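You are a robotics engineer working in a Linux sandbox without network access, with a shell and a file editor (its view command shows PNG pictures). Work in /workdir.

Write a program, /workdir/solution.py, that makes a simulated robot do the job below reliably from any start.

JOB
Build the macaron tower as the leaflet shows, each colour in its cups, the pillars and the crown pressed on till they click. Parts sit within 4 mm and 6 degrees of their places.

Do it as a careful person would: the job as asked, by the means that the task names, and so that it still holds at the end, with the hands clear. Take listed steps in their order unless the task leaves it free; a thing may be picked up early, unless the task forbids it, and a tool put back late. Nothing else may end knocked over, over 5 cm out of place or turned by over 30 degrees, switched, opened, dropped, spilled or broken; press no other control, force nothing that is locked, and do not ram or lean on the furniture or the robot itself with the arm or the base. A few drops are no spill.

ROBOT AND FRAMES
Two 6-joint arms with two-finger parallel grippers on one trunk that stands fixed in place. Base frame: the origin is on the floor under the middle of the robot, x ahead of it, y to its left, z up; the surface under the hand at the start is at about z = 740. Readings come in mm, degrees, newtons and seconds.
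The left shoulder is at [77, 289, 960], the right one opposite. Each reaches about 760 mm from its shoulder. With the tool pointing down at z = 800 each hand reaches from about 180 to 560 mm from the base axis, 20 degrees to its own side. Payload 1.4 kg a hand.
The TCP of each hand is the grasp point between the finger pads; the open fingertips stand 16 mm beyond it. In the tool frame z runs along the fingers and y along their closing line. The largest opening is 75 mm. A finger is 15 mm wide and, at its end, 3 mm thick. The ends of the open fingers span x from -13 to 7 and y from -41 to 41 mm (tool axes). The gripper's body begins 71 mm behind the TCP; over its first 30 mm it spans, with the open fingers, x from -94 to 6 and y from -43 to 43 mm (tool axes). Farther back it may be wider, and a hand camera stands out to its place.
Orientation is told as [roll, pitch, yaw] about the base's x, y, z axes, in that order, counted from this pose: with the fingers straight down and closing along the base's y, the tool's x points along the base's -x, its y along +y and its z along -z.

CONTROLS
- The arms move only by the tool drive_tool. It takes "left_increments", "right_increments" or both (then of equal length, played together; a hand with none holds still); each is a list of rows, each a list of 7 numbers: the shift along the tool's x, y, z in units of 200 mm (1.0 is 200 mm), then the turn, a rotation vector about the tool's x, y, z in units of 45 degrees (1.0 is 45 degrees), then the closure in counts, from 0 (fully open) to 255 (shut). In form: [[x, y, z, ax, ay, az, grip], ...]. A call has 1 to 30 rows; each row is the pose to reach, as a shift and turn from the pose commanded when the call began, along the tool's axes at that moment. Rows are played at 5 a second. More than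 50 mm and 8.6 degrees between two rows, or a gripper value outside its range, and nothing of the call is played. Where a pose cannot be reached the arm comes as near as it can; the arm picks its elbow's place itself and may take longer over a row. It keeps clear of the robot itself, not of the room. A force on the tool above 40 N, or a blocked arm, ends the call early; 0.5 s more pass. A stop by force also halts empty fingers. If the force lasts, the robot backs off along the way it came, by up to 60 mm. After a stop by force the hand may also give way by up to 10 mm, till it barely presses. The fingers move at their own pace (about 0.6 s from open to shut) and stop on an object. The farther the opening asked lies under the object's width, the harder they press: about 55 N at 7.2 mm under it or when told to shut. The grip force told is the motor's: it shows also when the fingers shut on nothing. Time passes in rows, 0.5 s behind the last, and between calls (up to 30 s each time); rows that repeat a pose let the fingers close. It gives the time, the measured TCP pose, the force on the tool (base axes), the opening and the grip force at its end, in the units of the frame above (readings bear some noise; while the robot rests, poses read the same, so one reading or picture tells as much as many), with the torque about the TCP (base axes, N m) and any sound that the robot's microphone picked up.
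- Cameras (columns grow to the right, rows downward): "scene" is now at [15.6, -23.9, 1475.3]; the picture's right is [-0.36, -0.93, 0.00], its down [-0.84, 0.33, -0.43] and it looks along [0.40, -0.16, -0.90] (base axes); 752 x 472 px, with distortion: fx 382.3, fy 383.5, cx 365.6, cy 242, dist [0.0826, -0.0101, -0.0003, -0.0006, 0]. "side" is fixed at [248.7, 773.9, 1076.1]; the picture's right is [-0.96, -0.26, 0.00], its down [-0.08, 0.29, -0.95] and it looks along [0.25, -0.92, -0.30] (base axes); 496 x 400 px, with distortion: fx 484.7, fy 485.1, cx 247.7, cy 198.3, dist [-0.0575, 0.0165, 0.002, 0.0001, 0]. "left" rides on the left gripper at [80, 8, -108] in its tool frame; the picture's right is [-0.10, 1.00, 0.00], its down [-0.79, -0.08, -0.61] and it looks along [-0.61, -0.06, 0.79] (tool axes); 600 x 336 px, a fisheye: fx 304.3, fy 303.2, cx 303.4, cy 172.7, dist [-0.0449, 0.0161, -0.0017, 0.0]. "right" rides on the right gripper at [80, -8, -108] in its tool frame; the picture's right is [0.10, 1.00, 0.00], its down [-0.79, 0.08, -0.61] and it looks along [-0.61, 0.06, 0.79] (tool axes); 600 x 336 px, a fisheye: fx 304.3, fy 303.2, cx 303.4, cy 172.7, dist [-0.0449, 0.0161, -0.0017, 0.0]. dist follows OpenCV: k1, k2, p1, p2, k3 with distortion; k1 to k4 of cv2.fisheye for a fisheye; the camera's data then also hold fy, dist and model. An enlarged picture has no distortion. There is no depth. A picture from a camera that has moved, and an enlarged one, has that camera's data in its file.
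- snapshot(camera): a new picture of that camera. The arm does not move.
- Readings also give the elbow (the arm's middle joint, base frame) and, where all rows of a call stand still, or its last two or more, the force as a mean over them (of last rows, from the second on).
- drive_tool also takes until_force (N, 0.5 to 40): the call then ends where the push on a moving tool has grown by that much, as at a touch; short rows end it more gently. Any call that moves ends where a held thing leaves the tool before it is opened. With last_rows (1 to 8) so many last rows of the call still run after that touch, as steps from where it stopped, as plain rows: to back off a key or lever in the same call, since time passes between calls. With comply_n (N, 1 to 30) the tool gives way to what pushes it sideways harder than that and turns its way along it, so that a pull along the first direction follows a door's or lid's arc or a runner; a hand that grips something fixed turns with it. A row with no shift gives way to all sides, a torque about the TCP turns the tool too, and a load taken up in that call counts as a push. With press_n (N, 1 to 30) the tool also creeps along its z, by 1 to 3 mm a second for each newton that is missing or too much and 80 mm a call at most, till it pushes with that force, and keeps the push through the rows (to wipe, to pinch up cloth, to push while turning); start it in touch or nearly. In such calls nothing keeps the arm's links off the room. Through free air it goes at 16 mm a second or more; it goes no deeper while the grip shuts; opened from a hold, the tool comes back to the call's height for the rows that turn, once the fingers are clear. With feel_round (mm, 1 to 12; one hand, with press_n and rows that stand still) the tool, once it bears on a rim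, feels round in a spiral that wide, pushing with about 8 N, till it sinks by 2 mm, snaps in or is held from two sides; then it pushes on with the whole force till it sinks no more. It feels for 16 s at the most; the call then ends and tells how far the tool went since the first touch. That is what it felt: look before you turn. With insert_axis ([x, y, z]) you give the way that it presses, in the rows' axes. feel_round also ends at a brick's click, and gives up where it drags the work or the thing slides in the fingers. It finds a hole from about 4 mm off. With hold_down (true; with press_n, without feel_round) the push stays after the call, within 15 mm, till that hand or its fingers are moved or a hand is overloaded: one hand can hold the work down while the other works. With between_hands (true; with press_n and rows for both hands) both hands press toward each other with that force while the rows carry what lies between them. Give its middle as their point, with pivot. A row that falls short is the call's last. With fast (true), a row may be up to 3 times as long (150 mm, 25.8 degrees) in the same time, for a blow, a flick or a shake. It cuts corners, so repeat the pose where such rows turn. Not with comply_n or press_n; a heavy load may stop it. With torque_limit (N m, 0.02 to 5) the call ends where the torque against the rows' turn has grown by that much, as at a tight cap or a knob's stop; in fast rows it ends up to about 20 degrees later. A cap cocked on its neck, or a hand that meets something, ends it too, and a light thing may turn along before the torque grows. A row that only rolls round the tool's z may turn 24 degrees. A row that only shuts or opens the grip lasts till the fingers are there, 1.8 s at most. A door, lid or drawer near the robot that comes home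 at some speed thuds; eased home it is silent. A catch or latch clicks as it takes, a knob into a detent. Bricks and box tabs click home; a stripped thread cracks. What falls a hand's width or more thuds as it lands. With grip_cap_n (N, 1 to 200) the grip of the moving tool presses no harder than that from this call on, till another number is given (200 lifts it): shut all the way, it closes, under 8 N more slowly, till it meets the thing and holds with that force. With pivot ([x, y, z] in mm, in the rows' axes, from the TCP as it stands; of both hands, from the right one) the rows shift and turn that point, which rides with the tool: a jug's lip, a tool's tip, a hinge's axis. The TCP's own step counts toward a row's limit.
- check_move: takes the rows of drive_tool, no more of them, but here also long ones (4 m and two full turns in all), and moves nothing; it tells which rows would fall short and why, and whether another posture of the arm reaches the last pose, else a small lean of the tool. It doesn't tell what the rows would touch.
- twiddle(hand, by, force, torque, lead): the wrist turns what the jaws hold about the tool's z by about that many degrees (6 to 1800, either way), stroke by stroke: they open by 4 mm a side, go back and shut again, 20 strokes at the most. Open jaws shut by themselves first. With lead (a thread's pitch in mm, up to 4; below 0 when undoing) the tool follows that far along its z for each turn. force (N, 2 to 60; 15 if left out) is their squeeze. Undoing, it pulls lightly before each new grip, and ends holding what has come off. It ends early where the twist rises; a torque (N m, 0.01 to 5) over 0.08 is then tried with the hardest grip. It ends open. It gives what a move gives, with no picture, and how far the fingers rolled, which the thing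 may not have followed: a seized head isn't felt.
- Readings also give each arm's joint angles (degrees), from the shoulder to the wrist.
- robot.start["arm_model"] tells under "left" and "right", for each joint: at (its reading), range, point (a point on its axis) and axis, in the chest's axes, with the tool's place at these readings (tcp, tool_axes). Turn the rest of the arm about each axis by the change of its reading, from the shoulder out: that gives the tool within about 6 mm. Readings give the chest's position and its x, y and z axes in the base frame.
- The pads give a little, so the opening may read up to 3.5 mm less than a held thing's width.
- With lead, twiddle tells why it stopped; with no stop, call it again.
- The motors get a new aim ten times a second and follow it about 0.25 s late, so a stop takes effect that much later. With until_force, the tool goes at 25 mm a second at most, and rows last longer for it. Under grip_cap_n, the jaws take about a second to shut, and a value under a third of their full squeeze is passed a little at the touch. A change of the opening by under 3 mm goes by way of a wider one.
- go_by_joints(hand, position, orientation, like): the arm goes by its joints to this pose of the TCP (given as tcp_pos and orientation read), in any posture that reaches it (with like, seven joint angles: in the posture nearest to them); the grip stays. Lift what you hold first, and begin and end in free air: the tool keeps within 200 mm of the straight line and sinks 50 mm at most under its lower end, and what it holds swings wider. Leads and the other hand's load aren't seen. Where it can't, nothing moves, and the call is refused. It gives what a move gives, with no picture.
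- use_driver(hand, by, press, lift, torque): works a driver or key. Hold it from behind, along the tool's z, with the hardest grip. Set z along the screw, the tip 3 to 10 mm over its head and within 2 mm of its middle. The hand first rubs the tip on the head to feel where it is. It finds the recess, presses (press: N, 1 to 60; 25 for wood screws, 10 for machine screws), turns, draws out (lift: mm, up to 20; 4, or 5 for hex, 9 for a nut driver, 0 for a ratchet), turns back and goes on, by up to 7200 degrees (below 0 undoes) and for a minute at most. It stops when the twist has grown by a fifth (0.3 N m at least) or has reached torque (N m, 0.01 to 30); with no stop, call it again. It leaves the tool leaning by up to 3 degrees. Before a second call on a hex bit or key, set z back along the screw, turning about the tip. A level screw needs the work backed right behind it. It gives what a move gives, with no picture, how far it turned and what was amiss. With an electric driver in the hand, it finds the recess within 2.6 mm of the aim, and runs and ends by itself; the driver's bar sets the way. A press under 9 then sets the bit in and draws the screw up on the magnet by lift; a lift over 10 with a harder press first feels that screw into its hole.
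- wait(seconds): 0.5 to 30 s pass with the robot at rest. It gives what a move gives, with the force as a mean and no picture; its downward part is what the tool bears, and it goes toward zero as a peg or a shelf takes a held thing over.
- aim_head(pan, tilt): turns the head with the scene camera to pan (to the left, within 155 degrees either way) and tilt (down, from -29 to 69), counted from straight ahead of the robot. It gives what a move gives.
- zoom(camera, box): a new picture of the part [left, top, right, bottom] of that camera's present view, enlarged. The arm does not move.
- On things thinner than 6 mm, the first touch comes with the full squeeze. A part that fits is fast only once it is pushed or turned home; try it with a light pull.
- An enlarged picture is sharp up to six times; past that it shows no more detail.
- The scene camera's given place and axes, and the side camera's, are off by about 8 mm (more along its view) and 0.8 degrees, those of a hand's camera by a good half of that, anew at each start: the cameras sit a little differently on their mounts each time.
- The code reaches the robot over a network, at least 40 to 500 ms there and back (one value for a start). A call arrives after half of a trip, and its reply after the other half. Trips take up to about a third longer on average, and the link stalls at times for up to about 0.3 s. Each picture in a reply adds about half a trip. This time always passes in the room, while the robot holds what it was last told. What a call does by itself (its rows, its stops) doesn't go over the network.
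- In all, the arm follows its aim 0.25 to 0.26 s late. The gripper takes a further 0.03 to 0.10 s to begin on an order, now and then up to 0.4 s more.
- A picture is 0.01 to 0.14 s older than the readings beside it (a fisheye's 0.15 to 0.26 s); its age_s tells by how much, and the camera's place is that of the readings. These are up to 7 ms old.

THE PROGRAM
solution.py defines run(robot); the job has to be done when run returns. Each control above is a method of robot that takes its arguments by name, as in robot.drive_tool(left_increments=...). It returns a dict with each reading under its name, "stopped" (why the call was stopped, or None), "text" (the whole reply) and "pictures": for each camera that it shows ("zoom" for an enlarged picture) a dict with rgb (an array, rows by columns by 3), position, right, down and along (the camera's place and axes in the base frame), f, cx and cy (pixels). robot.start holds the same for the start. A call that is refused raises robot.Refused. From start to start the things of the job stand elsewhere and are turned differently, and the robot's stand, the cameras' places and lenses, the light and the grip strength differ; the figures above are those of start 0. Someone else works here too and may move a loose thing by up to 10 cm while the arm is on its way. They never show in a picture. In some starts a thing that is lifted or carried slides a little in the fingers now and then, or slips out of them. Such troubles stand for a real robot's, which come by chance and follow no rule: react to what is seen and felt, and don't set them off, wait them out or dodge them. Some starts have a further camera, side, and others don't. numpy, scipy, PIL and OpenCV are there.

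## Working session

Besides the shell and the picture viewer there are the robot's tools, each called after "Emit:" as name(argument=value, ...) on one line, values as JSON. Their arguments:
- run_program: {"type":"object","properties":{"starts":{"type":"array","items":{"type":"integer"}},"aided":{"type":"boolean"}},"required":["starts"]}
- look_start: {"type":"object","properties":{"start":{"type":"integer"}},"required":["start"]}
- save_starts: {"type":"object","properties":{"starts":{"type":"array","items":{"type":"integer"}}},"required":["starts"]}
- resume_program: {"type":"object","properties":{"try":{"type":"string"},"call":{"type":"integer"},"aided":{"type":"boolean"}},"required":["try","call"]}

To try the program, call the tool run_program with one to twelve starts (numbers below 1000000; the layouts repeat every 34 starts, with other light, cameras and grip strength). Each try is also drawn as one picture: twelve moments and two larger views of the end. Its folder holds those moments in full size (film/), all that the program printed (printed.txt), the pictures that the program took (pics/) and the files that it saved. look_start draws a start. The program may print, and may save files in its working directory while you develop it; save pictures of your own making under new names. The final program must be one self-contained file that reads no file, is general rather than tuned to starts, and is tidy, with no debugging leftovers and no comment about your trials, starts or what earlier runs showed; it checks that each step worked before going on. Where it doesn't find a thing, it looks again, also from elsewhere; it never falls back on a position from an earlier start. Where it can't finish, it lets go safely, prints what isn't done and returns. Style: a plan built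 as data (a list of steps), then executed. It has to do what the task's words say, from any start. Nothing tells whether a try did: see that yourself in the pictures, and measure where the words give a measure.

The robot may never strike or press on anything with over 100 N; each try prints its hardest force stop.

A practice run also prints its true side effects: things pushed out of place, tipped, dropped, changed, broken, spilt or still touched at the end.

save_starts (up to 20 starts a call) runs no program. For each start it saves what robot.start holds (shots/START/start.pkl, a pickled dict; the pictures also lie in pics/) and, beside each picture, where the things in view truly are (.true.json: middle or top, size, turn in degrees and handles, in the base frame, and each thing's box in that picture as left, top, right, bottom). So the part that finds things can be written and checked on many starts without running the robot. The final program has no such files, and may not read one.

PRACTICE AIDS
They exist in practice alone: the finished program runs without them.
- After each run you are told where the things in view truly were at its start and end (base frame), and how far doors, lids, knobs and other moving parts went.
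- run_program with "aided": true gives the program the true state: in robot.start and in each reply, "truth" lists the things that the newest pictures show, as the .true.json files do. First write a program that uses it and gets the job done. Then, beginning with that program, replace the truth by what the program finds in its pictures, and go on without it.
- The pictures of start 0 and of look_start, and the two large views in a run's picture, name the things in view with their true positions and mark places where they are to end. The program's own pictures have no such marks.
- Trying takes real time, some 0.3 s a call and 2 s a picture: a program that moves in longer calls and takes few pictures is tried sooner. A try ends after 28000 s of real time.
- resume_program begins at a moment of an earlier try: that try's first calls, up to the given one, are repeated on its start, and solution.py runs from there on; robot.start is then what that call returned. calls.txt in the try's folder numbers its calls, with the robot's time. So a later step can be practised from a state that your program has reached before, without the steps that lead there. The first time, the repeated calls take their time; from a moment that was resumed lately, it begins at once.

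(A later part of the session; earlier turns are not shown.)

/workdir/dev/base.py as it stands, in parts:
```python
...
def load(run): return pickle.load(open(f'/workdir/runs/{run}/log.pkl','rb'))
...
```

Emit:
run_program(starts=[5,10,14,17,23,29,18,19,20,22,25,26], aided=true)

```text
start 5: the program ran to its end; ended at 1160 s after 553 calls; force stops 0; side effects: none; picture: runs/033_start5/film.png
truly, at the start (base frame, mm): tower base middle [421.0, -289.0, 762.0], turned -96.0 degrees; large tier middle [349.0, -557.0, 751.0], turned -73.0 degrees; small tier middle [581.0, -644.0, 751.0], turned 119.0 degrees; pink display macaron middle [231.0, 13.0, 753.0], turned 90.0 degrees; yellow display macaron middle [638.0, 200.0, 753.0], turned -32.0 degrees; pink display macaron middle [372.0, 64.0, 757.0], turned 145.0 degrees; yellow display macaron middle [345.0, -45.0, 757.0], turned -80.0 degrees; pink display macaron middle [574.0, 55.0, 757.0], turned -86.0 degrees; yellow display macaron middle [591.0, -29.0, 757.0], turned 107.0 degrees; green display macaron middle [557.0, 225.0, 753.0], turned 113.0 degrees; brown display macaron middle [495.0, -107.0, 753.0], turned -132.0 degrees; green display macaron middle [557.0, 114.0, 757.0], turned 82.0 degrees; brown display macaron middle [399.0, -130.0, 753.0], turned 98.0 degrees; purple display macaron middle [371.0, 218.0, 753.0], turned 52.0 degrees; purple display macaron middle [481.0, 112.0, 757.0], turned -8.0 degrees; purple display macaron middle [333.0, -114.0, 753.0], turned -81.0 degrees
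truly, at the end (base frame, mm): tower base middle [421.0, -289.0, 762.0], turned -96.0 degrees; large tier middle [421.0, -288.0, 833.0], turned -6.0 degrees; small tier middle [421.0, -289.0, 891.0], turned 144.0 degrees; pink display macaron middle [414.0, -356.0, 771.0], turned 71.0 degrees; yellow display macaron middle [359.0, -316.0, 771.0], turned -125.0 degrees; pink display macaron middle [483.0, -261.0, 771.0], turned 158.0 degrees; yellow display macaron middle [476.0, -329.0, 771.0], turned -148.0 degrees; pink display macaron middle [366.0, -249.0, 771.0], turned -152.0 degrees; yellow display macaron middle [428.0, -221.0, 771.0], turned 115.0 degrees; green display macaron middle [454.0, -329.0, 840.0], turned -40.0 degrees; brown display macaron middle [380.0, -321.0, 840.0], turned -180.0 degrees; green display macaron middle [388.0, -248.0, 840.0], turned -137.0 degrees; brown display macaron middle [461.0, -256.0, 840.0], turned 77.0 degrees; purple display macaron middle [378.0, -285.0, 898.0], turned -28.0 degrees; purple display macaron middle [446.0, -254.0, 898.0], turned -26.0 degrees; purple display macaron middle [438.0, -328.0, 898.0], turned -173.0 degrees
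calls 554 wall 2277 in robot 2087

start 10: the program ran to its end; ended at 979 s after 522 calls; force stops 0; side effects: none; picture: runs/033_start10/film.png
truly, at the start (base frame, mm): tower base middle [359.0, -194.0, 762.0], turned -84.0 degrees; large tier middle [280.0, -551.0, 751.0], turned -16.0 degrees; small tier middle [584.0, -620.0, 751.0], turned 72.0 degrees; pink display macaron middle [265.0, 228.0, 755.0], turned -20.0 degrees; yellow display macaron middle [485.0, 97.0, 757.0], turned -179.0 degrees; pink display macaron middle [402.0, 239.0, 753.0], turned 175.0 degrees; yellow display macaron middle [328.0, 101.0, 757.0], turned -145.0 degrees; pink display macaron middle [393.0, 94.0, 757.0], turned 89.0 degrees; yellow display macaron middle [637.0, 12.0, 753.0], turned 108.0 degrees; green display macaron middle [197.0, -42.0, 753.0], turned -177.0 degrees; brown display macaron middle [264.0, -44.0, 753.0], turned 9.0 degrees; green display macaron middle [359.0, 178.0, 757.0], turned -4.0 degrees; brown display macaron middle [517.0, 34.0, 757.0], turned -166.0 degrees; purple display macaron middle [254.0, 128.0, 757.0], turned 111.0 degrees; purple display macaron middle [202.0, -189.0, 753.0], turned 144.0 degrees; purple display macaron middle [432.0, 33.0, 757.0], turned 41.0 degrees
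truly, at the end (base frame, mm): tower base middle [359.0, -194.0, 762.0], turned -84.0 degrees; large tier middle [359.0, -194.0, 833.0], turned 95.0 degrees; small tier middle [359.0, -194.0, 891.0], turned 156.0 degrees; pink display macaron middle [297.0, -165.0, 771.0], turned -117.0 degrees; yellow display macaron middle [421.0, -222.0, 771.0], turned 152.0 degrees; pink display macaron middle [415.0, -155.0, 771.0], turned 135.0 degrees; yellow display macaron middle [352.0, -126.0, 771.0], turned -112.0 degrees; pink display macaron middle [365.0, -261.0, 771.0], turned 156.0 degrees; yellow display macaron middle [303.0, -233.0, 771.0], turned 56.0 degrees; green display macaron middle [399.0, -227.0, 840.0], turned -157.0 degrees; brown display macaron middle [392.0, -154.0, 840.0], turned -30.0 degrees; green display macaron middle [319.0, -161.0, 840.0], turned -74.0 degrees; brown display macaron middle [326.0, -234.0, 840.0], turned 169.0 degrees; purple display macaron middle [316.0, -198.0, 898.0], turned 27.0 degrees; purple display macaron middle [384.0, -229.0, 898.0], turned 118.0 degrees; purple display macaron middle [377.0, -155.0, 898.0], turned -72.0 degrees
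calls 523 wall 2089 in robot 1911

start 14: the program ran to its end; ended at 1136 s after 499 calls; force stops 0; side effects: none; picture: runs/033_start14/film.png
truly, at the start (base frame, mm): tower base middle [317.0, -274.0, 762.0], turned -92.0 degrees; large tier middle [225.0, -527.0, 751.0], turned -80.0 degrees; small tier middle [434.0, -693.0, 751.0], turned 167.0 degrees; pink display macaron middle [197.0, 207.0, 753.0], turned 173.0 degrees; yellow display macaron middle [210.0, -17.0, 757.0], turned 89.0 degrees; pink display macaron middle [265.0, 227.0, 753.0], turned 30.0 degrees; yellow display macaron middle [388.0, -115.0, 753.0], turned 116.0 degrees; pink display macaron middle [535.0, 115.0, 755.0], turned -102.0 degrees; yellow display macaron middle [548.0, 210.0, 753.0], turned -1.0 degrees; green display macaron middle [311.0, 66.0, 757.0], turned -162.0 degrees; brown display macaron middle [493.0, 51.0, 757.0], turned 172.0 degrees; green display macaron middle [401.0, 218.0, 753.0], turned 24.0 degrees; brown display macaron middle [232.0, -124.0, 753.0], turned 83.0 degrees; purple display macaron middle [383.0, -1.0, 757.0], turned -65.0 degrees; purple display macaron middle [290.0, -28.0, 757.0], turned 52.0 degrees; purple display macaron middle [308.0, -122.0, 753.0], turned -43.0 degrees
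truly, at the end (base frame, mm): tower base middle [317.0, -274.0, 762.0], turned -92.0 degrees; large tier middle [317.0, -274.0, 833.0], turned 1.0 degrees; small tier middle [317.0, -274.0, 891.0], turned 148.0 degrees; pink display macaron middle [377.0, -242.0, 771.0], turned 130.0 degrees; yellow display macaron middle [319.0, -207.0, 771.0], turned 100.0 degrees; pink display macaron middle [314.0, -342.0, 771.0], turned -82.0 degrees; yellow display macaron middle [375.0, -309.0, 771.0], turned 110.0 degrees; pink display macaron middle [259.0, -238.0, 771.0], turned 178.0 degrees; yellow display macaron middle [256.0, -307.0, 771.0], turned 25.0 degrees; green display macaron middle [354.0, -310.0, 840.0], turned 138.0 degrees; brown display macaron middle [281.0, -311.0, 840.0], turned -160.0 degrees; green display macaron middle [280.0, -237.0, 840.0], turned -21.0 degrees; brown display macaron middle [354.0, -237.0, 840.0], turned 40.0 degrees; purple display macaron middle [275.0, -272.0, 898.0], turned -97.0 degrees; purple display macaron middle [340.0, -237.0, 898.0], turned -9.0 degrees; purple display macaron middle [338.0, -312.0, 898.0], turned -105.0 degrees
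calls 500 wall 2318 in robot 2141

start 17: the program ran to its end; ended at 1422 s after 695 calls; force stops 0; side effects: none; picture: runs/033_start17/film.png
truly, at the start (base frame, mm): tower base middle [460.0, -255.0, 762.0], turned -90.0 degrees; large tier middle [448.0, -611.0, 751.0], turned -87.0 degrees; small tier middle [666.0, -650.0, 751.0], turned -118.0 degrees; pink display macaron middle [513.0, 109.0, 757.0], turned 161.0 degrees; yellow display macaron middle [456.0, 207.0, 753.0], turned -8.0 degrees; pink display macaron middle [489.0, 4.0, 757.0], turned -42.0 degrees; yellow display macaron middle [339.0, 135.0, 757.0], turned 124.0 degrees; pink display macaron middle [721.0, -47.0, 753.0], turned -49.0 degrees; yellow display macaron middle [718.0, 143.0, 753.0], turned 83.0 degrees; green display macaron middle [379.0, -35.0, 757.0], turned 149.0 degrees; brown display macaron middle [391.0, 203.0, 753.0], turned 92.0 degrees; green display macaron middle [532.0, 236.0, 753.0], turned -107.0 degrees; brown display macaron middle [305.0, 238.0, 753.0], turned -98.0 degrees; purple display macaron middle [610.0, -34.0, 757.0], turned -75.0 degrees; purple display macaron middle [637.0, 110.0, 757.0], turned -9.0 degrees; purple display macaron middle [313.0, -126.0, 753.0], turned 111.0 degrees
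truly, at the end (base frame, mm): tower base middle [460.0, -255.0, 762.0], turned -90.0 degrees; large tier middle [460.0, -255.0, 833.0], turned 0.0 degrees; small tier middle [460.0, -255.0, 891.0], turned 31.0 degrees; pink display macaron middle [519.0, -222.0, 771.0], turned 56.0 degrees; yellow display macaron middle [460.0, -187.0, 771.0], turned -143.0 degrees; pink display macaron middle [459.0, -323.0, 771.0], turned 33.0 degrees; yellow display macaron middle [519.0, -289.0, 771.0], turned 128.0 degrees; pink display macaron middle [400.0, -222.0, 771.0], turned -95.0 degrees; yellow display macaron middle [401.0, -289.0, 771.0], turned 18.0 degrees; green display macaron middle [496.0, -292.0, 840.0], turned 76.0 degrees; brown display macaron middle [496.0, -219.0, 840.0], turned 43.0 degrees; green display macaron middle [423.0, -219.0, 840.0], turned -149.0 degrees; brown display macaron middle [423.0, -292.0, 840.0], turned -155.0 degrees; purple display macaron middle [481.0, -218.0, 898.0], turned -73.0 degrees; purple display macaron middle [417.0, -256.0, 898.0], turned -69.0 degrees; purple display macaron middle [481.0, -292.0, 898.0], turned -174.0 degrees
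calls 696 wall 2602 in robot 2388

start 23: the program ran to its end; ended at 926 s after 454 calls; force stops 0; side effects: none; picture: runs/033_start23/film.png
truly, at the start (base frame, mm): tower base middle [375.0, -214.0, 762.0], turned 172.0 degrees; large tier middle [401.0, -583.0, 751.0], turned -91.0 degrees; small tier middle [587.0, -649.0, 751.0], turned -173.0 degrees; pink display macaron middle [547.0, -131.0, 753.0], turned -134.0 degrees; yellow display macaron middle [484.0, 134.0, 757.0], turned -169.0 degrees; pink display macaron middle [593.0, 211.0, 753.0], turned 48.0 degrees; yellow display macaron middle [355.0, 60.0, 757.0], turned -153.0 degrees; pink display macaron middle [734.0, -33.0, 753.0], turned -38.0 degrees; yellow display macaron middle [734.0, 116.0, 753.0], turned -123.0 degrees; green display macaron middle [634.0, 63.0, 757.0], turned 16.0 degrees; brown display macaron middle [550.0, 124.0, 757.0], turned -18.0 degrees; green display macaron middle [634.0, 133.0, 757.0], turned -95.0 degrees; brown display macaron middle [310.0, 202.0, 753.0], turned 14.0 degrees; purple display macaron middle [400.0, 200.0, 753.0], turned -96.0 degrees; purple display macaron middle [503.0, -38.0, 757.0], turned -33.0 degrees; purple display macaron middle [534.0, -237.0, 753.0], turned -14.0 degrees
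truly, at the end (base frame, mm): tower base middle [375.0, -214.0, 762.0], turned 172.0 degrees; large tier middle [401.0, -583.0, 751.0], turned -91.0 degrees; small tier middle [587.0, -649.0, 751.0], turned -173.0 degrees; pink display macaron middle [400.0, -276.0, 771.0], turned 113.0 degrees; yellow display macaron middle [484.0, 134.0, 757.0], turned -169.0 degrees; pink display macaron middle [593.0, 211.0, 753.0], turned 48.0 degrees; yellow display macaron middle [578.0, -156.0, 760.0], turned -172.0 degrees; pink display macaron middle [734.0, -33.0, 753.0], turned -38.0 degrees; yellow display macaron middle [734.0, 116.0, 753.0], turned -123.0 degrees; green display macaron middle [634.0, 63.0, 757.0], turned 16.0 degrees; brown display macaron middle [550.0, 124.0, 757.0], turned -18.0 degrees; green display macaron middle [634.0, 133.0, 757.0], turned -95.0 degrees; brown display macaron middle [310.0, 202.0, 753.0], turned 14.0 degrees; purple display macaron middle [400.0, 200.0, 753.0], turned -96.0 degrees; purple display macaron middle [503.0, -38.0, 757.0], turned -33.0 degrees; purple display macaron middle [534.0, -237.0, 753.0], turned -14.0 degrees
EXC Trouble('the yellow is not where it was')
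calls 455 wall 1732 in robot 1546

start 29: the program ran to its end; ended at 2472 s after 1113 calls; force stops 0; side effects: tw mac22 is still touched; picture: runs/033_start29/film.png
truly, at the start (base frame, mm): tower base middle [521.0, -111.0, 762.0], turned -90.0 degrees; large tier middle [444.0, -404.0, 751.0], turned -84.0 degrees; small tier middle [673.0, -507.0, 751.0], turned 144.0 degrees; pink display macaron middle [368.0, 363.0, 753.0], turned 81.0 degrees; yellow display macaron middle [371.0, -206.0, 753.0], turned -85.0 degrees; pink display macaron middle [552.0, 27.0, 753.0], turned 85.0 degrees; yellow display macaron middle [493.0, 348.0, 753.0], turned 35.0 degrees; pink display macaron middle [775.0, 287.0, 753.0], turned 139.0 degrees; yellow display macaron middle [648.0, 179.0, 757.0], turned 60.0 degrees; green display macaron middle [781.0, 139.0, 753.0], turned -77.0 degrees; brown display macaron middle [380.0, -10.0, 753.0], turned -80.0 degrees; green display macaron middle [392.0, 196.0, 757.0], turned -34.0 degrees; brown display macaron middle [572.0, 159.0, 757.0], turned -14.0 degrees; purple display macaron middle [474.0, 32.0, 753.0], turned -112.0 degrees; purple display macaron middle [663.0, 284.0, 757.0], turned -157.0 degrees; purple display macaron middle [466.0, 177.0, 757.0], turned 70.0 degrees
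truly, at the end (base frame, mm): tower base middle [521.0, -111.0, 762.0], turned -90.0 degrees; large tier middle [521.0, -111.0, 833.0], turned 91.0 degrees; small tier middle [521.0, -110.0, 891.0], turned 143.0 degrees; pink display macaron middle [581.0, -77.0, 771.0], turned -83.0 degrees; yellow display macaron middle [580.0, -145.0, 771.0], turned -85.0 degrees; pink display macaron middle [522.0, -179.0, 771.0], turned 67.0 degrees; yellow display macaron middle [463.0, -145.0, 771.0], turned -22.0 degrees; pink display macaron middle [463.0, -77.0, 771.0], turned 95.0 degrees; yellow display macaron middle [522.0, -43.0, 771.0], turned 32.0 degrees; green display macaron middle [484.0, -75.0, 840.0], turned -49.0 degrees; brown display macaron middle [557.0, -74.0, 840.0], turned -94.0 degrees; green display macaron middle [558.0, -147.0, 840.0], turned -61.0 degrees; brown display macaron middle [485.0, -148.0, 840.0], turned 75.0 degrees; purple display macaron middle [538.0, -150.0, 898.0], turned -152.0 degrees; purple display macaron middle [663.0, 284.0, 757.0], turned -157.0 degrees; purple display macaron middle [535.0, -149.0, 934.0], turned 82.0 degrees
EXC Trouble('the purple does not show between the fingers')
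calls 1114 wall 4026 in robot 3794

start 18: the program ran to its end; ended at 1122 s after 505 calls; force stops 0; side effects: none; picture: runs/033_start18/film.png
truly, at the start (base frame, mm): tower base middle [349.0, -195.0, 762.0], turned -112.0 degrees; large tier middle [309.0, -558.0, 751.0], turned -70.0 degrees; small tier middle [575.0, -600.0, 751.0], turned -153.0 degrees; pink display macaron middle [395.0, 165.0, 757.0], turned 87.0 degrees; yellow display macaron middle [510.0, 133.0, 757.0], turned -16.0 degrees; pink display macaron middle [393.0, 86.0, 757.0], turned 5.0 degrees; yellow display macaron middle [227.0, 47.0, 757.0], turned -4.0 degrees; pink display macaron middle [297.0, 102.0, 757.0], turned -166.0 degrees; yellow display macaron middle [583.0, 215.0, 755.0], turned 85.0 degrees; green display macaron middle [345.0, 23.0, 757.0], turned 152.0 degrees; brown display macaron middle [331.0, 167.0, 757.0], turned -83.0 degrees; green display macaron middle [610.0, 13.0, 753.0], turned -137.0 degrees; brown display macaron middle [330.0, 254.0, 753.0], turned 73.0 degrees; purple display macaron middle [495.0, 269.0, 753.0], turned -55.0 degrees; purple display macaron middle [615.0, 105.0, 753.0], turned 89.0 degrees; purple display macaron middle [514.0, 39.0, 757.0], turned -106.0 degrees
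truly, at the end (base frame, mm): tower base middle [349.0, -195.0, 762.0], turned -112.0 degrees; large tier middle [350.0, -195.0, 833.0], turned -22.0 degrees; small tier middle [350.0, -195.0, 891.0], turned -112.0 degrees; pink display macaron middle [308.0, -141.0, 771.0], turned -5.0 degrees; yellow display macaron middle [375.0, -133.0, 771.0], turned -53.0 degrees; pink display macaron middle [324.0, -258.0, 771.0], turned 59.0 degrees; yellow display macaron middle [391.0, -248.0, 771.0], turned -18.0 degrees; pink display macaron middle [417.0, -185.0, 771.0], turned 171.0 degrees; yellow display macaron middle [282.0, -204.0, 771.0], turned -13.0 degrees; green display macaron middle [370.0, -243.0, 840.0], turned 71.0 degrees; brown display macaron middle [398.0, -175.0, 840.0], turned -132.0 degrees; green display macaron middle [330.0, -147.0, 840.0], turned -102.0 degrees; brown display macaron middle [302.0, -215.0, 840.0], turned 36.0 degrees; purple display macaron middle [384.0, -169.0, 898.0], turned -109.0 degrees; purple display macaron middle [310.0, -179.0, 898.0], turned 55.0 degrees; purple display macaron middle [355.0, -238.0, 898.0], turned -84.0 degrees
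calls 506 wall 2273 in robot 2158

start 19: the program ran to its end; ended at 962 s after 485 calls; force stops 0; side effects: none; picture: runs/033_start19/film.png
truly, at the start (base frame, mm): tower base middle [410.0, -205.0, 762.0], turned -90.0 degrees; large tier middle [345.0, -607.0, 751.0], turned 66.0 degrees; small tier middle [612.0, -622.0, 751.0], turned 141.0 degrees; pink display macaron middle [260.0, -113.0, 753.0], turned -125.0 degrees; yellow display macaron middle [243.0, -35.0, 753.0], turned 150.0 degrees; pink display macaron middle [328.0, 227.0, 755.0], turned 159.0 degrees; yellow display macaron middle [545.0, 91.0, 757.0], turned -93.0 degrees; pink display macaron middle [497.0, -58.0, 753.0], turned -97.0 degrees; yellow display macaron middle [301.0, 158.0, 757.0], turned -92.0 degrees; green display macaron middle [378.0, 51.0, 757.0], turned -1.0 degrees; brown display macaron middle [543.0, 17.0, 757.0], turned -173.0 degrees; green display macaron middle [702.0, 126.0, 753.0], turned -10.0 degrees; brown display macaron middle [635.0, 72.0, 755.0], turned -56.0 degrees; purple display macaron middle [462.0, 61.0, 757.0], turned 96.0 degrees; purple display macaron middle [426.0, 293.0, 753.0], turned 8.0 degrees; purple display macaron middle [578.0, 266.0, 753.0], turned -63.0 degrees
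truly, at the end (base frame, mm): tower base middle [410.0, -205.0, 762.0], turned -90.0 degrees; large tier middle [410.0, -205.0, 833.0], turned 90.0 degrees; small tier middle [410.0, -205.0, 891.0], turned 151.0 degrees; pink display macaron middle [410.0, -273.0, 771.0], turned -166.0 degrees; yellow display macaron middle [469.0, -239.0, 771.0], turned 107.0 degrees; pink display macaron middle [351.0, -171.0, 771.0], turned 108.0 degrees; yellow display macaron middle [410.0, -137.0, 771.0], turned -119.0 degrees; pink display macaron middle [468.0, -172.0, 771.0], turned 160.0 degrees; yellow display macaron middle [351.0, -239.0, 771.0], turned -45.0 degrees; green display macaron middle [447.0, -242.0, 840.0], turned -74.0 degrees; brown display macaron middle [447.0, -168.0, 840.0], turned 146.0 degrees; green display macaron middle [373.0, -169.0, 840.0], turned -124.0 degrees; brown display macaron middle [373.0, -242.0, 840.0], turned -131.0 degrees; purple display macaron middle [432.0, -242.0, 898.0], turned 36.0 degrees; purple display macaron middle [431.0, -167.0, 898.0], turned -5.0 degrees; purple display macaron middle [367.0, -206.0, 898.0], turned -60.0 degrees
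calls 486 wall 2014 in robot 1842

start 20: the program ran to its end; ended at 1100 s after 544 calls; force stops 0; side effects: none; picture: runs/033_start20/film.png
truly, at the start (base frame, mm): tower base middle [360.0, -205.0, 762.0], turned -90.0 degrees; large tier middle [291.0, -522.0, 751.0], turned -85.0 degrees; small tier middle [553.0, -595.0, 751.0], turned -150.0 degrees; pink display macaron middle [257.0, 90.0, 757.0], turned -6.0 degrees; yellow display macaron middle [327.0, 168.0, 757.0], turned -125.0 degrees; pink display macaron middle [450.0, 157.0, 757.0], turned -53.0 degrees; yellow display macaron middle [622.0, 1.0, 753.0], turned -172.0 degrees; pink display macaron middle [628.0, 71.0, 753.0], turned -64.0 degrees; yellow display macaron middle [316.0, -61.0, 753.0], turned -157.0 degrees; green display macaron middle [326.0, 260.0, 753.0], turned 152.0 degrees; brown display macaron middle [607.0, 202.0, 753.0], turned 164.0 degrees; green display macaron middle [397.0, -55.0, 753.0], turned 122.0 degrees; brown display macaron middle [529.0, 15.0, 757.0], turned -27.0 degrees; purple display macaron middle [227.0, 273.0, 753.0], turned 40.0 degrees; purple display macaron middle [226.0, -172.0, 753.0], turned -89.0 degrees; purple display macaron middle [614.0, 134.0, 753.0], turned 92.0 degrees
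truly, at the end (base frame, mm): tower base middle [360.0, -205.0, 762.0], turned -90.0 degrees; large tier middle [360.0, -205.0, 833.0], turned 0.0 degrees; small tier middle [360.0, -205.0, 891.0], turned -90.0 degrees; pink display macaron middle [360.0, -273.0, 771.0], turned -67.0 degrees; yellow display macaron middle [360.0, -138.0, 771.0], turned -171.0 degrees; pink display macaron middle [419.0, -172.0, 771.0], turned -85.0 degrees; yellow display macaron middle [301.0, -239.0, 771.0], turned 158.0 degrees; pink display macaron middle [301.0, -171.0, 771.0], turned -96.0 degrees; yellow display macaron middle [419.0, -239.0, 771.0], turned 171.0 degrees; green display macaron middle [323.0, -168.0, 840.0], turned 120.0 degrees; brown display macaron middle [323.0, -242.0, 840.0], turned 104.0 degrees; green display macaron middle [397.0, -242.0, 840.0], turned 92.0 degrees; brown display macaron middle [397.0, -168.0, 840.0], turned -11.0 degrees; purple display macaron middle [381.0, -168.0, 898.0], turned 27.0 degrees; purple display macaron middle [381.0, -243.0, 898.0], turned -120.0 degrees; purple display macaron middle [317.0, -205.0, 898.0], turned 15.0 degrees
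calls 545 wall 2299 in robot 2095

start 22: the program ran to its end; ended at 934 s after 479 calls; force stops 0; side effects: none; picture: runs/033_start22/film.png
truly, at the start (base frame, mm): tower base middle [415.0, -213.0, 762.0], turned -92.0 degrees; large tier middle [331.0, -511.0, 751.0], turned -172.0 degrees; small tier middle [586.0, -613.0, 751.0], turned 120.0 degrees; pink display macaron middle [308.0, 7.0, 757.0], turned -70.0 degrees; yellow display macaron middle [583.0, 36.0, 757.0], turned 2.0 degrees; pink display macaron middle [306.0, 249.0, 753.0], turned -176.0 degrees; yellow display macaron middle [319.0, -66.0, 753.0], turned 120.0 degrees; pink display macaron middle [405.0, 147.0, 757.0], turned 149.0 degrees; yellow display macaron middle [675.0, 22.0, 753.0], turned -15.0 degrees; green display macaron middle [677.0, 230.0, 753.0], turned 19.0 degrees; brown display macaron middle [479.0, -69.0, 753.0], turned -72.0 degrees; green display macaron middle [654.0, 162.0, 753.0], turned 117.0 degrees; brown display macaron middle [270.0, -152.0, 753.0], turned 160.0 degrees; purple display macaron middle [307.0, 133.0, 757.0], turned 3.0 degrees; purple display macaron middle [376.0, 6.0, 757.0], turned -64.0 degrees; purple display macaron middle [248.0, -74.0, 753.0], turned 134.0 degrees
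truly, at the end (base frame, mm): tower base middle [415.0, -213.0, 762.0], turned -92.0 degrees; large tier middle [415.0, -213.0, 833.0], turned -92.0 degrees; small tier middle [415.0, -213.0, 891.0], turned -94.0 degrees; pink display macaron middle [413.0, -281.0, 771.0], turned -87.0 degrees; yellow display macaron middle [418.0, -146.0, 771.0], turned -14.0 degrees; pink display macaron middle [358.0, -177.0, 771.0], turned 140.0 degrees; yellow display macaron middle [473.0, -249.0, 771.0], turned 73.0 degrees; pink display macaron middle [476.0, -181.0, 771.0], turned 116.0 degrees; yellow display macaron middle [355.0, -245.0, 771.0], turned -75.0 degrees; green display macaron middle [380.0, -175.0, 840.0], turned -160.0 degrees; brown display macaron middle [454.0, -178.0, 840.0], turned -149.0 degrees; green display macaron middle [450.0, -251.0, 840.0], turned 27.0 degrees; brown display macaron middle [377.0, -248.0, 840.0], turned 117.0 degrees; purple display macaron middle [373.0, -211.0, 898.0], turned 46.0 degrees; purple display macaron middle [439.0, -177.0, 898.0], turned -80.0 degrees; purple display macaron middle [434.0, -252.0, 898.0], turned -4.0 degrees
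calls 480 wall 2041 in robot 1840

start 25: the program ran to its end; ended at 1104 s after 522 calls; force stops 0; side effects: none; picture: runs/033_start25/film.png
truly, at the start (base frame, mm): tower base middle [368.0, -268.0, 762.0], turned -11.0 degrees; large tier middle [353.0, -639.0, 751.0], turned -83.0 degrees; small tier middle [559.0, -690.0, 751.0], turned 6.0 degrees; pink display macaron middle [400.0, 182.0, 753.0], turned -45.0 degrees; yellow display macaron middle [357.0, -16.0, 757.0], turned 6.0 degrees; pink display macaron middle [439.0, -81.0, 757.0], turned 37.0 degrees; yellow display macaron middle [302.0, -94.0, 757.0], turned 41.0 degrees; pink display macaron middle [635.0, 69.0, 755.0], turned 69.0 degrees; yellow display macaron middle [675.0, -5.0, 753.0], turned 69.0 degrees; green display macaron middle [635.0, -100.0, 755.0], turned -90.0 degrees; brown display macaron middle [474.0, 152.0, 753.0], turned -55.0 degrees; green display macaron middle [505.0, -95.0, 757.0], turned 6.0 degrees; brown display macaron middle [281.0, 161.0, 753.0], turned 109.0 degrees; purple display macaron middle [279.0, -15.0, 757.0], turned -2.0 degrees; purple display macaron middle [304.0, 65.0, 757.0], turned -26.0 degrees; purple display macaron middle [609.0, 172.0, 753.0], turned -85.0 degrees
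truly, at the end (base frame, mm): tower base middle [368.0, -268.0, 762.0], turned -11.0 degrees; large tier middle [368.0, -268.0, 833.0], turned -71.0 degrees; small tier middle [368.0, -268.0, 891.0], turned 49.0 degrees; pink display macaron middle [413.0, -217.0, 771.0], turned -142.0 degrees; yellow display macaron middle [347.0, -204.0, 771.0], turned -35.0 degrees; pink display macaron middle [390.0, -333.0, 771.0], turned -48.0 degrees; yellow display macaron middle [435.0, -282.0, 771.0], turned 29.0 degrees; pink display macaron middle [302.0, -255.0, 771.0], turned -2.0 degrees; yellow display macaron middle [323.0, -319.0, 771.0], turned 57.0 degrees; green display macaron middle [321.0, -245.0, 840.0], turned -72.0 degrees; brown display macaron middle [391.0, -222.0, 840.0], turned -84.0 degrees; green display macaron middle [415.0, -292.0, 840.0], turned -5.0 degrees; brown display macaron middle [345.0, -315.0, 840.0], turned -176.0 degrees; purple display macaron middle [400.0, -296.0, 898.0], turned -91.0 degrees; purple display macaron middle [376.0, -226.0, 898.0], turned -53.0 degrees; purple display macaron middle [327.0, -282.0, 898.0], turned -157.0 degrees
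calls 523 wall 2259 in robot 2156

start 26: the program ran to its end; ended at 1410 s after 632 calls; force stops 0; side effects: none; picture: runs/033_start26/film.png
truly, at the start (base frame, mm): tower base middle [410.0, -255.0, 762.0], turned -90.0 degrees; large tier middle [382.0, -584.0, 751.0], turned 126.0 degrees; small tier middle [629.0, -663.0, 751.0], turned 42.0 degrees; pink display macaron middle [235.0, -14.0, 755.0], turned -84.0 degrees; yellow display macaron middle [367.0, 48.0, 757.0], turned 2.0 degrees; pink display macaron middle [593.0, -41.0, 758.0], turned 48.0 degrees; yellow display macaron middle [434.0, -18.0, 757.0], turned -76.0 degrees; pink display macaron middle [482.0, -112.0, 753.0], turned -179.0 degrees; yellow display macaron middle [514.0, -35.0, 757.0], turned -147.0 degrees; green display macaron middle [504.0, 108.0, 757.0], turned 174.0 degrees; brown display macaron middle [337.0, 121.0, 757.0], turned 97.0 degrees; green display macaron middle [398.0, 199.0, 753.0], turned -57.0 degrees; brown display macaron middle [659.0, 138.0, 753.0], turned -49.0 degrees; purple display macaron middle [276.0, 232.0, 753.0], turned 41.0 degrees; purple display macaron middle [496.0, 207.0, 753.0], turned 84.0 degrees; purple display macaron middle [323.0, -103.0, 753.0], turned 72.0 degrees
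truly, at the end (base frame, mm): tower base middle [410.0, -255.0, 762.0], turned -90.0 degrees; large tier middle [410.0, -255.0, 833.0], turned 180.0 degrees; small tier middle [629.0, -663.0, 751.0], turned 42.0 degrees; pink display macaron middle [470.0, -223.0, 772.0], turned -133.0 degrees; yellow display macaron middle [351.0, -289.0, 771.0], turned -5.0 degrees; pink display macaron middle [351.0, -221.0, 771.0], turned 66.0 degrees; yellow display macaron middle [410.0, -187.0, 771.0], turned -135.0 degrees; pink display macaron middle [410.0, -323.0, 771.0], turned 137.0 degrees; yellow display macaron middle [469.0, -289.0, 771.0], turned -176.0 degrees; green display macaron middle [373.0, -218.0, 840.0], turned 29.0 degrees; brown display macaron middle [447.0, -219.0, 840.0], turned 61.0 degrees; green display macaron middle [447.0, -292.0, 840.0], turned -151.0 degrees; brown display macaron middle [659.0, 138.0, 753.0], turned -49.0 degrees; purple display macaron middle [276.0, 232.0, 753.0], turned 41.0 degrees; purple display macaron middle [496.0, 207.0, 753.0], turned 84.0 degrees; purple display macaron middle [323.0, -103.0, 753.0], turned 72.0 degrees
EXC Trouble('the brown is not where it was')
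calls 633 wall 2496 in robot 2341
```

```bash
cd /workdir; for s in 5 10 14 17 18 19 20 22 25 23 26 29; do echo "$s: $(grep -c TROUBLE runs/033_start$s/notes.txt)"; done; grep -n "STEP\|TROUBLE\|DRAG\|dragged\|take\|SEARCH\|MOVED" runs/033_start23/notes.txt | cut -c1-150 | head -80
```

```text
5: 1
10: 4
14: 5
17: 1
18: 2
19: 2
20: 0
22: 0
25: 3
23: 12
26: 17
29: 13
1:[45] STEP 0 ('fill', 'pink', 'base', 0) t 88.5
2:[45]  take pink [ 549.9 -135.4  738.7] right lean 0 cost 1.6 -> [ 401.7 -279.6  758.2]
20:[69] STEP 1 ('fill', 'yellow', 'base', 60) t 159.8
21:[69]  take yellow [360.4  60.2 744. ] right lean 0 cost 0.1 -> [ 444.1 -229.2  763.5]
28:[78]   !! TROUBLE in attempt : the right hand was stopped: stopped in row 11 (right hand): the held thing left the tool; the commanded pose is now 
30:[79]  SEARCH ['yellow']
31:[106]  take yellow [ 588.7 -169.5  740. ] right lean 30 cost 5.8 -> [ 444.1 -229.2  763.5]
33:[114]   !! TROUBLE in locate : the yellow is not where it was
34:[114]  SEARCH ['yellow']
35:[141]  take yellow [ 588.7 -168.9  740. ] right lean 30 cost 5.8 -> [ 444.1 -229.2  763.5]
36:[148]   !! TROUBLE in locate : the yellow is not where it was
37:[148]  SEARCH ['yellow']
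38:[175]  take yellow [ 588.4 -168.7  740. ] right lean 30 cost 5.8 -> [ 444.1 -229.2  763.5]
39:[182]   !! TROUBLE in locate : the yellow is not where it was
40:[182]  SEARCH ['yellow']
41:[209]  take yellow [ 586.9 -167.3  740. ] right lean 30 cost 5.7 -> [ 444.1 -229.2  763.5]
42:[216]   !! TROUBLE in locate : the yellow is not where it was
43:[216]  SEARCH ['yellow']
44:[243]  take yellow [ 587.9 -168.9  740. ] right lean 30 cost 5.8 -> [ 444.1 -229.2  763.5]
45:[250]   !! TROUBLE in locate : the yellow is not where it was
46:[250]  SEARCH ['yellow']
47:[277]  take yellow [ 588.8 -169.6  740. ] right lean 30 cost 5.8 -> [ 444.1 -229.2  763.5]
48:[284]   !! TROUBLE in locate : the yellow is not where it was
49:[284]  SEARCH ['yellow']
50:[311]  take yellow [ 587.2 -167.8  740. ] right lean 30 cost 5.8 -> [ 444.1 -229.2  763.5]
51:[318]   !! TROUBLE in locate : the yellow is not where it was
52:[318]  SEARCH ['yellow']
53:[345]  take yellow [ 588.4 -169.3  740. ] right lean 30 cost 5.7 -> [ 444.1 -229.2  763.5]
54:[352]   !! TROUBLE in locate : the yellow is not where it was
55:[352]  SEARCH ['yellow']
56:[379]  take yellow [ 587.  -167.5  740. ] right lean 30 cost 5.8 -> [ 444.1 -229.2  763.5]
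57:[386]   !! TROUBLE in locate : the yellow is not where it was
58:[386]  SEARCH ['yellow']
59:[413]  take yellow [ 588.1 -168.4  740. ] right lean 30 cost 5.8 -> [ 444.1 -229.2  763.5]
60:[420]   !! TROUBLE in locate : the yellow is not where it was
61:[420]  SEARCH ['yellow']
62:[447]  take yellow [ 588.2 -168.6  740. ] right lean 30 cost 5.8 -> [ 444.1 -229.2  763.5]
63:[454]   !! TROUBLE in locate : the yellow is not where it was
83:    self.take(thing, way)
88:  File "solution.py", line 1783, in take
```

```bash
cd /workdir; sed -n 20,34p runs/033_start23/notes.txt | cut -c1-330; grep -n "STEP\|TROUBLE\|DRAG\|dragged\|SEARCH\|MOVED" runs/033_start26/notes.txt | cut -c1-150 | head -60; cat dev/see.py
```

```text
[69] STEP 1 ('fill', 'yellow', 'base', 60) t 159.8
[69]  take yellow [360.4  60.2 744. ] right lean 0 cost 0.1 -> [ 444.1 -229.2  763.5]
[71]   located yellow [ 0.8 -1.1  5.4 -0.5]
[74]   settled 2 [ 0.3 -1.4 -0.6]
[75]   touch [-1.1  0.1 -0.3  0.1 -0.2  0.2] F [0.  1.1 1.1]
[76]   jaw 0 [ 0.  -0.3  0.2]
[77]   held w 39.8 off [0.6 0.6 0.1]
[78]   >> {} stopped in row 11 (right hand): the held thing left the tool; the commanded pose is now the measured one at [ 449.2 -198.3  823.7] F [3.1 0.6 0.6]
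[78]   !! TROUBLE in attempt : the right hand was stopped: stopped in row 11 (right hand): the held thing left the tool; the commanded pose is now the measured one
[79]   jaw 40 [-0.4  0.6  0. ]
[79]  SEARCH ['yellow']
[106]  take yellow [ 588.7 -169.5  740. ] right lean 30 cost 5.8 -> [ 444.1 -229.2  763.5]
[108]   jaw 55.0 [ 0.4  1.2 -0.1]
[114]   !! TROUBLE in locate : the yellow is not where it was
[114]  SEARCH ['yellow']
1:[45]  SEARCH ['brown']
2:[55] STEP 0 ('fill', 'pink', 'base', 0) t 149.5
17:[73] STEP 1 ('fill', 'yellow', 'base', 60) t 182.9
35:[93] STEP 2 ('fill', 'pink', 'base', 120) t 221.4
38:[97]   !! TROUBLE in settle : something is under the right hand
41:[101]   !! TROUBLE in settle : something is under the right hand
44:[105]   !! TROUBLE in settle : something is under the right hand
60:[128] STEP 3 ('fill', 'yellow', 'base', 180) t 289.6
76:[147] STEP 4 ('fill', 'pink', 'base', 240) t 325.9
79:[151]   !! TROUBLE in settle : something is under the right hand
107:[191] STEP 5 ('fill', 'yellow', 'base', 300) t 415.8
121:[207] STEP 6 ('press', 'long pillar', 'base') t 447.5
139:[223] STEP 7 ('stack', 'large tier', 'long pillar') t 480.6
156:[238] STEP 8 ('fill', 'green', 'large tier', 45) t 512.6
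181:[270] STEP 9 ('fill', 'brown', 'large tier', 135) t 580.9
183:[272]   MOVED brown [337.7 132.3 740. ] [324.   35.5 741.3]
185:[272]   !! TROUBLE in take : the brown has been moved
199:[288] STEP 10 ('fill', 'green', 'large tier', 225) t 617.4
226:[324] STEP 11 ('fill', 'brown', 'large tier', 315) t 693.8
228:[332]   !! TROUBLE in locate : the brown is not where it was
229:[332]  SEARCH ['brown']
231:[359]   !! TROUBLE in locate : the brown is not where it was
232:[359]  SEARCH ['brown']
234:[386]   !! TROUBLE in locate : the brown is not where it was
235:[386]  SEARCH ['brown']
237:[413]   !! TROUBLE in locate : the brown is not where it was
238:[413]  SEARCH ['brown']
240:[440]   !! TROUBLE in locate : the brown is not where it was
241:[440]  SEARCH ['brown']
243:[467]   !! TROUBLE in locate : the brown is not where it was
244:[467]  SEARCH ['brown']
246:[494]   !! TROUBLE in locate : the brown is not where it was
247:[494]  SEARCH ['brown']
249:[521]   !! TROUBLE in locate : the brown is not where it was
250:[521]  SEARCH ['brown']
251:[551]   !! TROUBLE in attempt : the brown is not to be seen
252:[551]  SEARCH ['brown']
254:[578]   !! TROUBLE in locate : the brown is not where it was
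255:[578]  SEARCH ['brown']
257:[605]   !! TROUBLE in locate : the brown is not where it was
258:[605]  SEARCH ['brown']
260:[632]   !! TROUBLE in locate : the brown is not where it was
# usage: see.py RUN call [call...]  : pictures of a try with the model drawn in
exec(open('/workdir/dev/off.py').read())
src=open('/workdir/dev/full.py').read();exec(src[src.index('def pz'):src.index('STATES={}')])
class FakeRobot:
    def __init__(s,start): s.start=start
_L={}
def state_at(run,call):
    if run not in _L: _L[run]=load(run),pickle.load(open(f'/workdir/runs/{run}/views.pkl','rb'))
    L,V=_L[run];s=V[call];b=Builder(FakeRobot(dict(s['readings'])));load_state(b,s)
    e=L[call];h=[h for h in b.hands if h.name==e['k']['camera']][0]
    v=View(unpack(pic(e)),h)
    if h.load: h.load.pose=v.tool@h.hold
    return b,v,e
def annotated(run,call,k=1.5):
    b,v,e=state_at(run,call)
    im=cv2.resize(v.rgb[...,::-1].clip(0,255).astype('u1'),None,fx=k,fy=k,interpolation=cv2.INTER_CUBIC)
    for t in b.room.things:
        if v.camera.local(t.pose.p)[2]>0:
            for u in (v.project(t.pose.at(outline_of(v,t.name,t.pose)[0]))+.5)*k-.5:
                if abs(u).max()<3000: cv2.circle(im,(int(u[0]*8),int(u[1]*8)),6,(0,0,255),-1,cv2.LINE_AA,3)
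    r=b.room;sq=np.array([(1,1),(1,-1),(-1,-1),(-1,1),(1,1)])
    for P,half,z in ((r.tray,TRAY_HALF,TRAY_RIM),(r.table,r.table_half,0)):
        if P is not None:
            pts=P.at(np.c_[np.vstack([np.linspace(a,c,40) for a,c in zip(sq,sq[1:])])*half,np.full(160,z)])
            for u in (v.project(pts)+.5)*k-.5:
                if abs(u).max()<3000: cv2.circle(im,(int(u[0]*8),int(u[1]*8)),8,(0,200,0),-1,cv2.LINE_AA,3)
    cv2.putText(im,f'{run} {call}',(5,18),0,.55,(0,255,255),1);return im
if __name__=='__main__' and len(sys.argv)>2:
    ims=[];run=None
    for a in sys.argv[1:]:
        if '_' in a: run=a
        else: ims.append(annotated(run,int(a),1.25))
    sheet(ims,min(2,len(ims)))
```

```bash
cd /workdir; grep -n "STEP\|TROUBLE\|DRAG\|dragged\|SEARCH\|MOVED" runs/033_start29/notes.txt | cut -c1-150 | head -90
```

```text
1:[47] STEP 0 ('fill', 'pink', 'base', 0) t 104.2
20:[70]   !! TROUBLE in attempt : the pink macaron sits askew
40:[94] STEP 1 ('fill', 'yellow', 'base', 60) t 224.8
56:[112] STEP 2 ('fill', 'pink', 'base', 120) t 264.1
82:[150] STEP 3 ('fill', 'yellow', 'base', 180) t 351.9
98:[173] STEP 4 ('fill', 'pink', 'base', 240) t 398.9
99:[173]  DRAG pink [768.  296.6 738.8] left lean 57 cost 9.0 -> [740.9 303.8 738.8]
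106:[183]   dragged to [749.5 301.2 742.3]
107:[183]  DRAG pink [749.5 301.2 742.3] left lean 50 cost 3.5 -> [725.5 301.2 742.3]
114:[193]   dragged to [734.1 298.1 743.4]
138:[226] STEP 5 ('fill', 'yellow', 'base', 300) t 523.2
152:[244] STEP 6 ('press', 'long pillar', 'base') t 564.6
176:[272] STEP 7 ('stack', 'large tier', 'long pillar') t 625.6
193:[294] STEP 8 ('fill', 'green', 'large tier', 45) t 677.5
208:[311] STEP 9 ('fill', 'brown', 'large tier', 135) t 712.4
224:[331] STEP 10 ('fill', 'green', 'large tier', 225) t 749.4
225:[331]  DRAG green [776.2 147.2 739.3] left lean 68 cost 13.2 -> [749.1 154.4 739.3]
232:[343]   dragged to [756.7 152.8 741.7]
233:[343]  DRAG green [756.7 152.8 741.7] left lean 63 cost 4.6 -> [736.9 172.6 741.7]
240:[353]   dragged to [736.3 163.7 738. ]
241:[353]  DRAG green [736.3 163.7 738. ] left lean 50 cost 1.9 -> [736.3 191.7 738. ]
248:[362]   dragged to [738.4 186.  739.1]
249:[362]  DRAG green [738.4 186.  739.1] left lean 50 cost 2.0 -> [738.4 214.  739.1]
256:[372]   dragged to [745.6 210.  742.5]
257:[372]  DRAG green [745.6 210.  742.5] left lean 57 cost 1.5 -> [728.6 227.  742.5]
264:[381]   dragged to [731.  220.4 743.1]
294:[420] STEP 11 ('fill', 'brown', 'large tier', 315) t 960.3
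321:[462] STEP 12 ('press', 'short pillar', 'large tier') t 1051.7
339:[478] STEP 13 ('stack', 'small tier', 'short pillar') t 1086.4
367:[511] STEP 14 ('fill', 'purple', 'small tier', 30) t 1159.7
400:[547]   !! TROUBLE in untwist : the purple is not to be seen in its place
401:[547]  SEARCH ['purple']
411:[590]  SEARCH ['purple']
420:[632]   !! TROUBLE in settle : something is under the right hand
424:[640]  SEARCH ['purple']
431:[679]   !! TROUBLE in sight_load : the purple does not show between the fingers
435:[686]  SEARCH ['purple']
442:[725]   !! TROUBLE in sight_load : the purple does not show between the fingers
446:[732]  SEARCH ['purple']
455:[775]   !! TROUBLE in settle : something is under the right hand
459:[782]  SEARCH ['purple']
466:[822]   !! TROUBLE in sight_load : the purple does not show between the fingers
470:[830]  SEARCH ['purple']
477:[871]   !! TROUBLE in sight_load : the purple does not show between the fingers
481:[879]  SEARCH ['purple']
488:[919]   !! TROUBLE in sight_load : the purple does not show between the fingers
492:[927]  SEARCH ['purple']
499:[969]   !! TROUBLE in sight_load : the purple does not show between the fingers
503:[977]  SEARCH ['purple']
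510:[1017]   !! TROUBLE in sight_load : the purple does not show between the fingers
514:[1025]  SEARCH ['purple']
521:[1065]   !! TROUBLE in sight_load : the purple does not show between the fingers
525:[1073]  SEARCH ['purple']
532:[1113]   !! TROUBLE in sight_load : the purple does not show between the fingers
```

```bash
cd /workdir; python3 dev/see.py 033_start23 110 112 114 033_start26 328 330 332; sed -n 226,231p runs/033_start26/notes.txt | cut -c1-200; python3 - <<'E'
import pickle
for r,a,b in(('033_start23',78,115),('033_start26',324,333)):
    L=pickle.load(open(f'/workdir/runs/{r}/log.pkl','rb'));print([(i,L[i]['c'][:4],L[i]['k'].get('camera','')) for i in range(a,b) if L[i]['c']!='drive_tool'])
E
```

```text
[324] STEP 11 ('fill', 'brown', 'large tier', 315) t 693.8
[324]  take brown [653.8 152.8 740. ] left lean 38 cost 9.1 -> [355.  -8. 740.]
[332]   !! TROUBLE in locate : the brown is not where it was
[332]  SEARCH ['brown']
[351]  take brown [654.1 152.9 740. ] left lean 38 cost 9.1 -> [355.  -8. 740.]
[359]   !! TROUBLE in locate : the brown is not where it was
[(81, 'snap', 'right'), (83, 'snap', 'right'), (86, 'snap', 'right'), (89, 'snap', 'right'), (91, 'snap', 'right'), (93, 'snap', 'right'), (95, 'snap', 'right'), (97, 'snap', 'right'), (99, 'snap', 'right'), (102, 'snap', 'left'), (104, 'snap', 'left'), (106, 'snap', 'left'), (110, 'snap', 'right'), (112, 'snap', 'right'), (114, 'snap', 'right')]
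[(324, 'zoom', 'right'), (327, 'snap', 'left'), (330, 'snap', 'left'), (332, 'snap', 'left')]Traceback (most recent call last):
  File "/workdir/dev/see.py", line 32, in <module>
    else: ims.append(annotated(run,int(a),1.25))
                     ~~~~~~~~~^^^^^^^^^^^^^^^^^
  File "/workdir/dev/see.py", line 15, in annotated
    b,v,e=state_at(run,call)
          ~~~~~~~~^^^^^^^^^^
  File "/workdir/dev/see.py", line 9, in state_at
    L,V=_L[run];s=V[call];b=Builder(FakeRobot(dict(s['readings'])));load_state(b,s)
                  ~^^^^^^
KeyError: 328
```

View /workdir/dev/t.png

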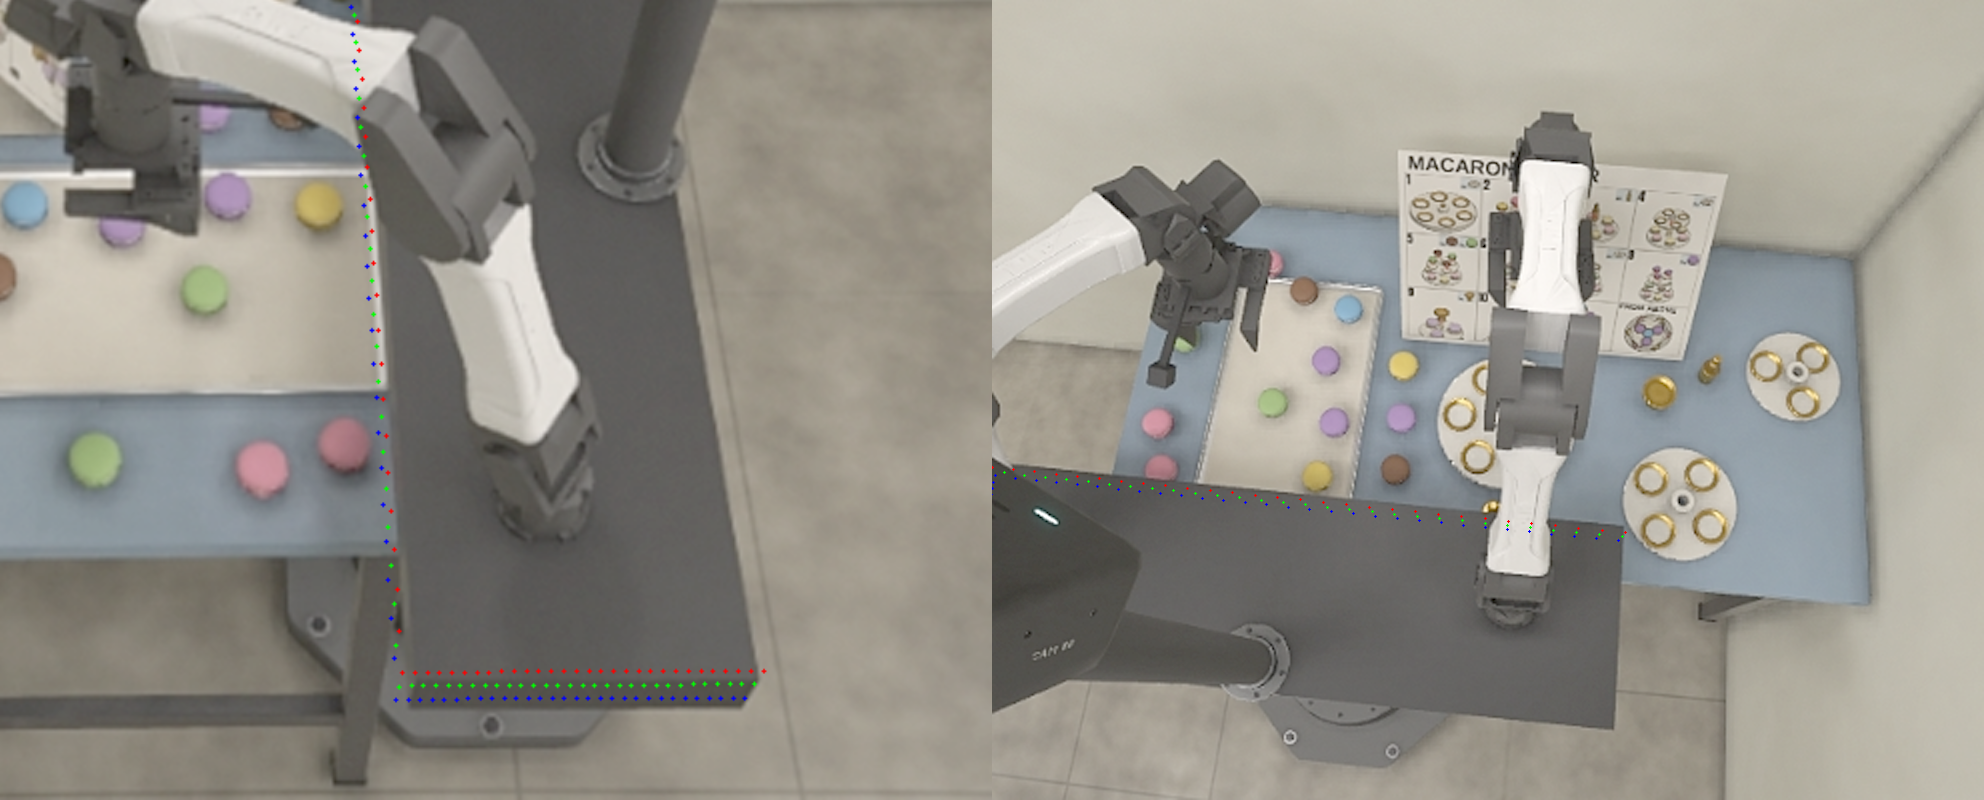

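```bash
cd /workdir; python3 dev/see.py 033_start23 110 112 114 033_start26 327 330 332
```

```text
(no output)
```

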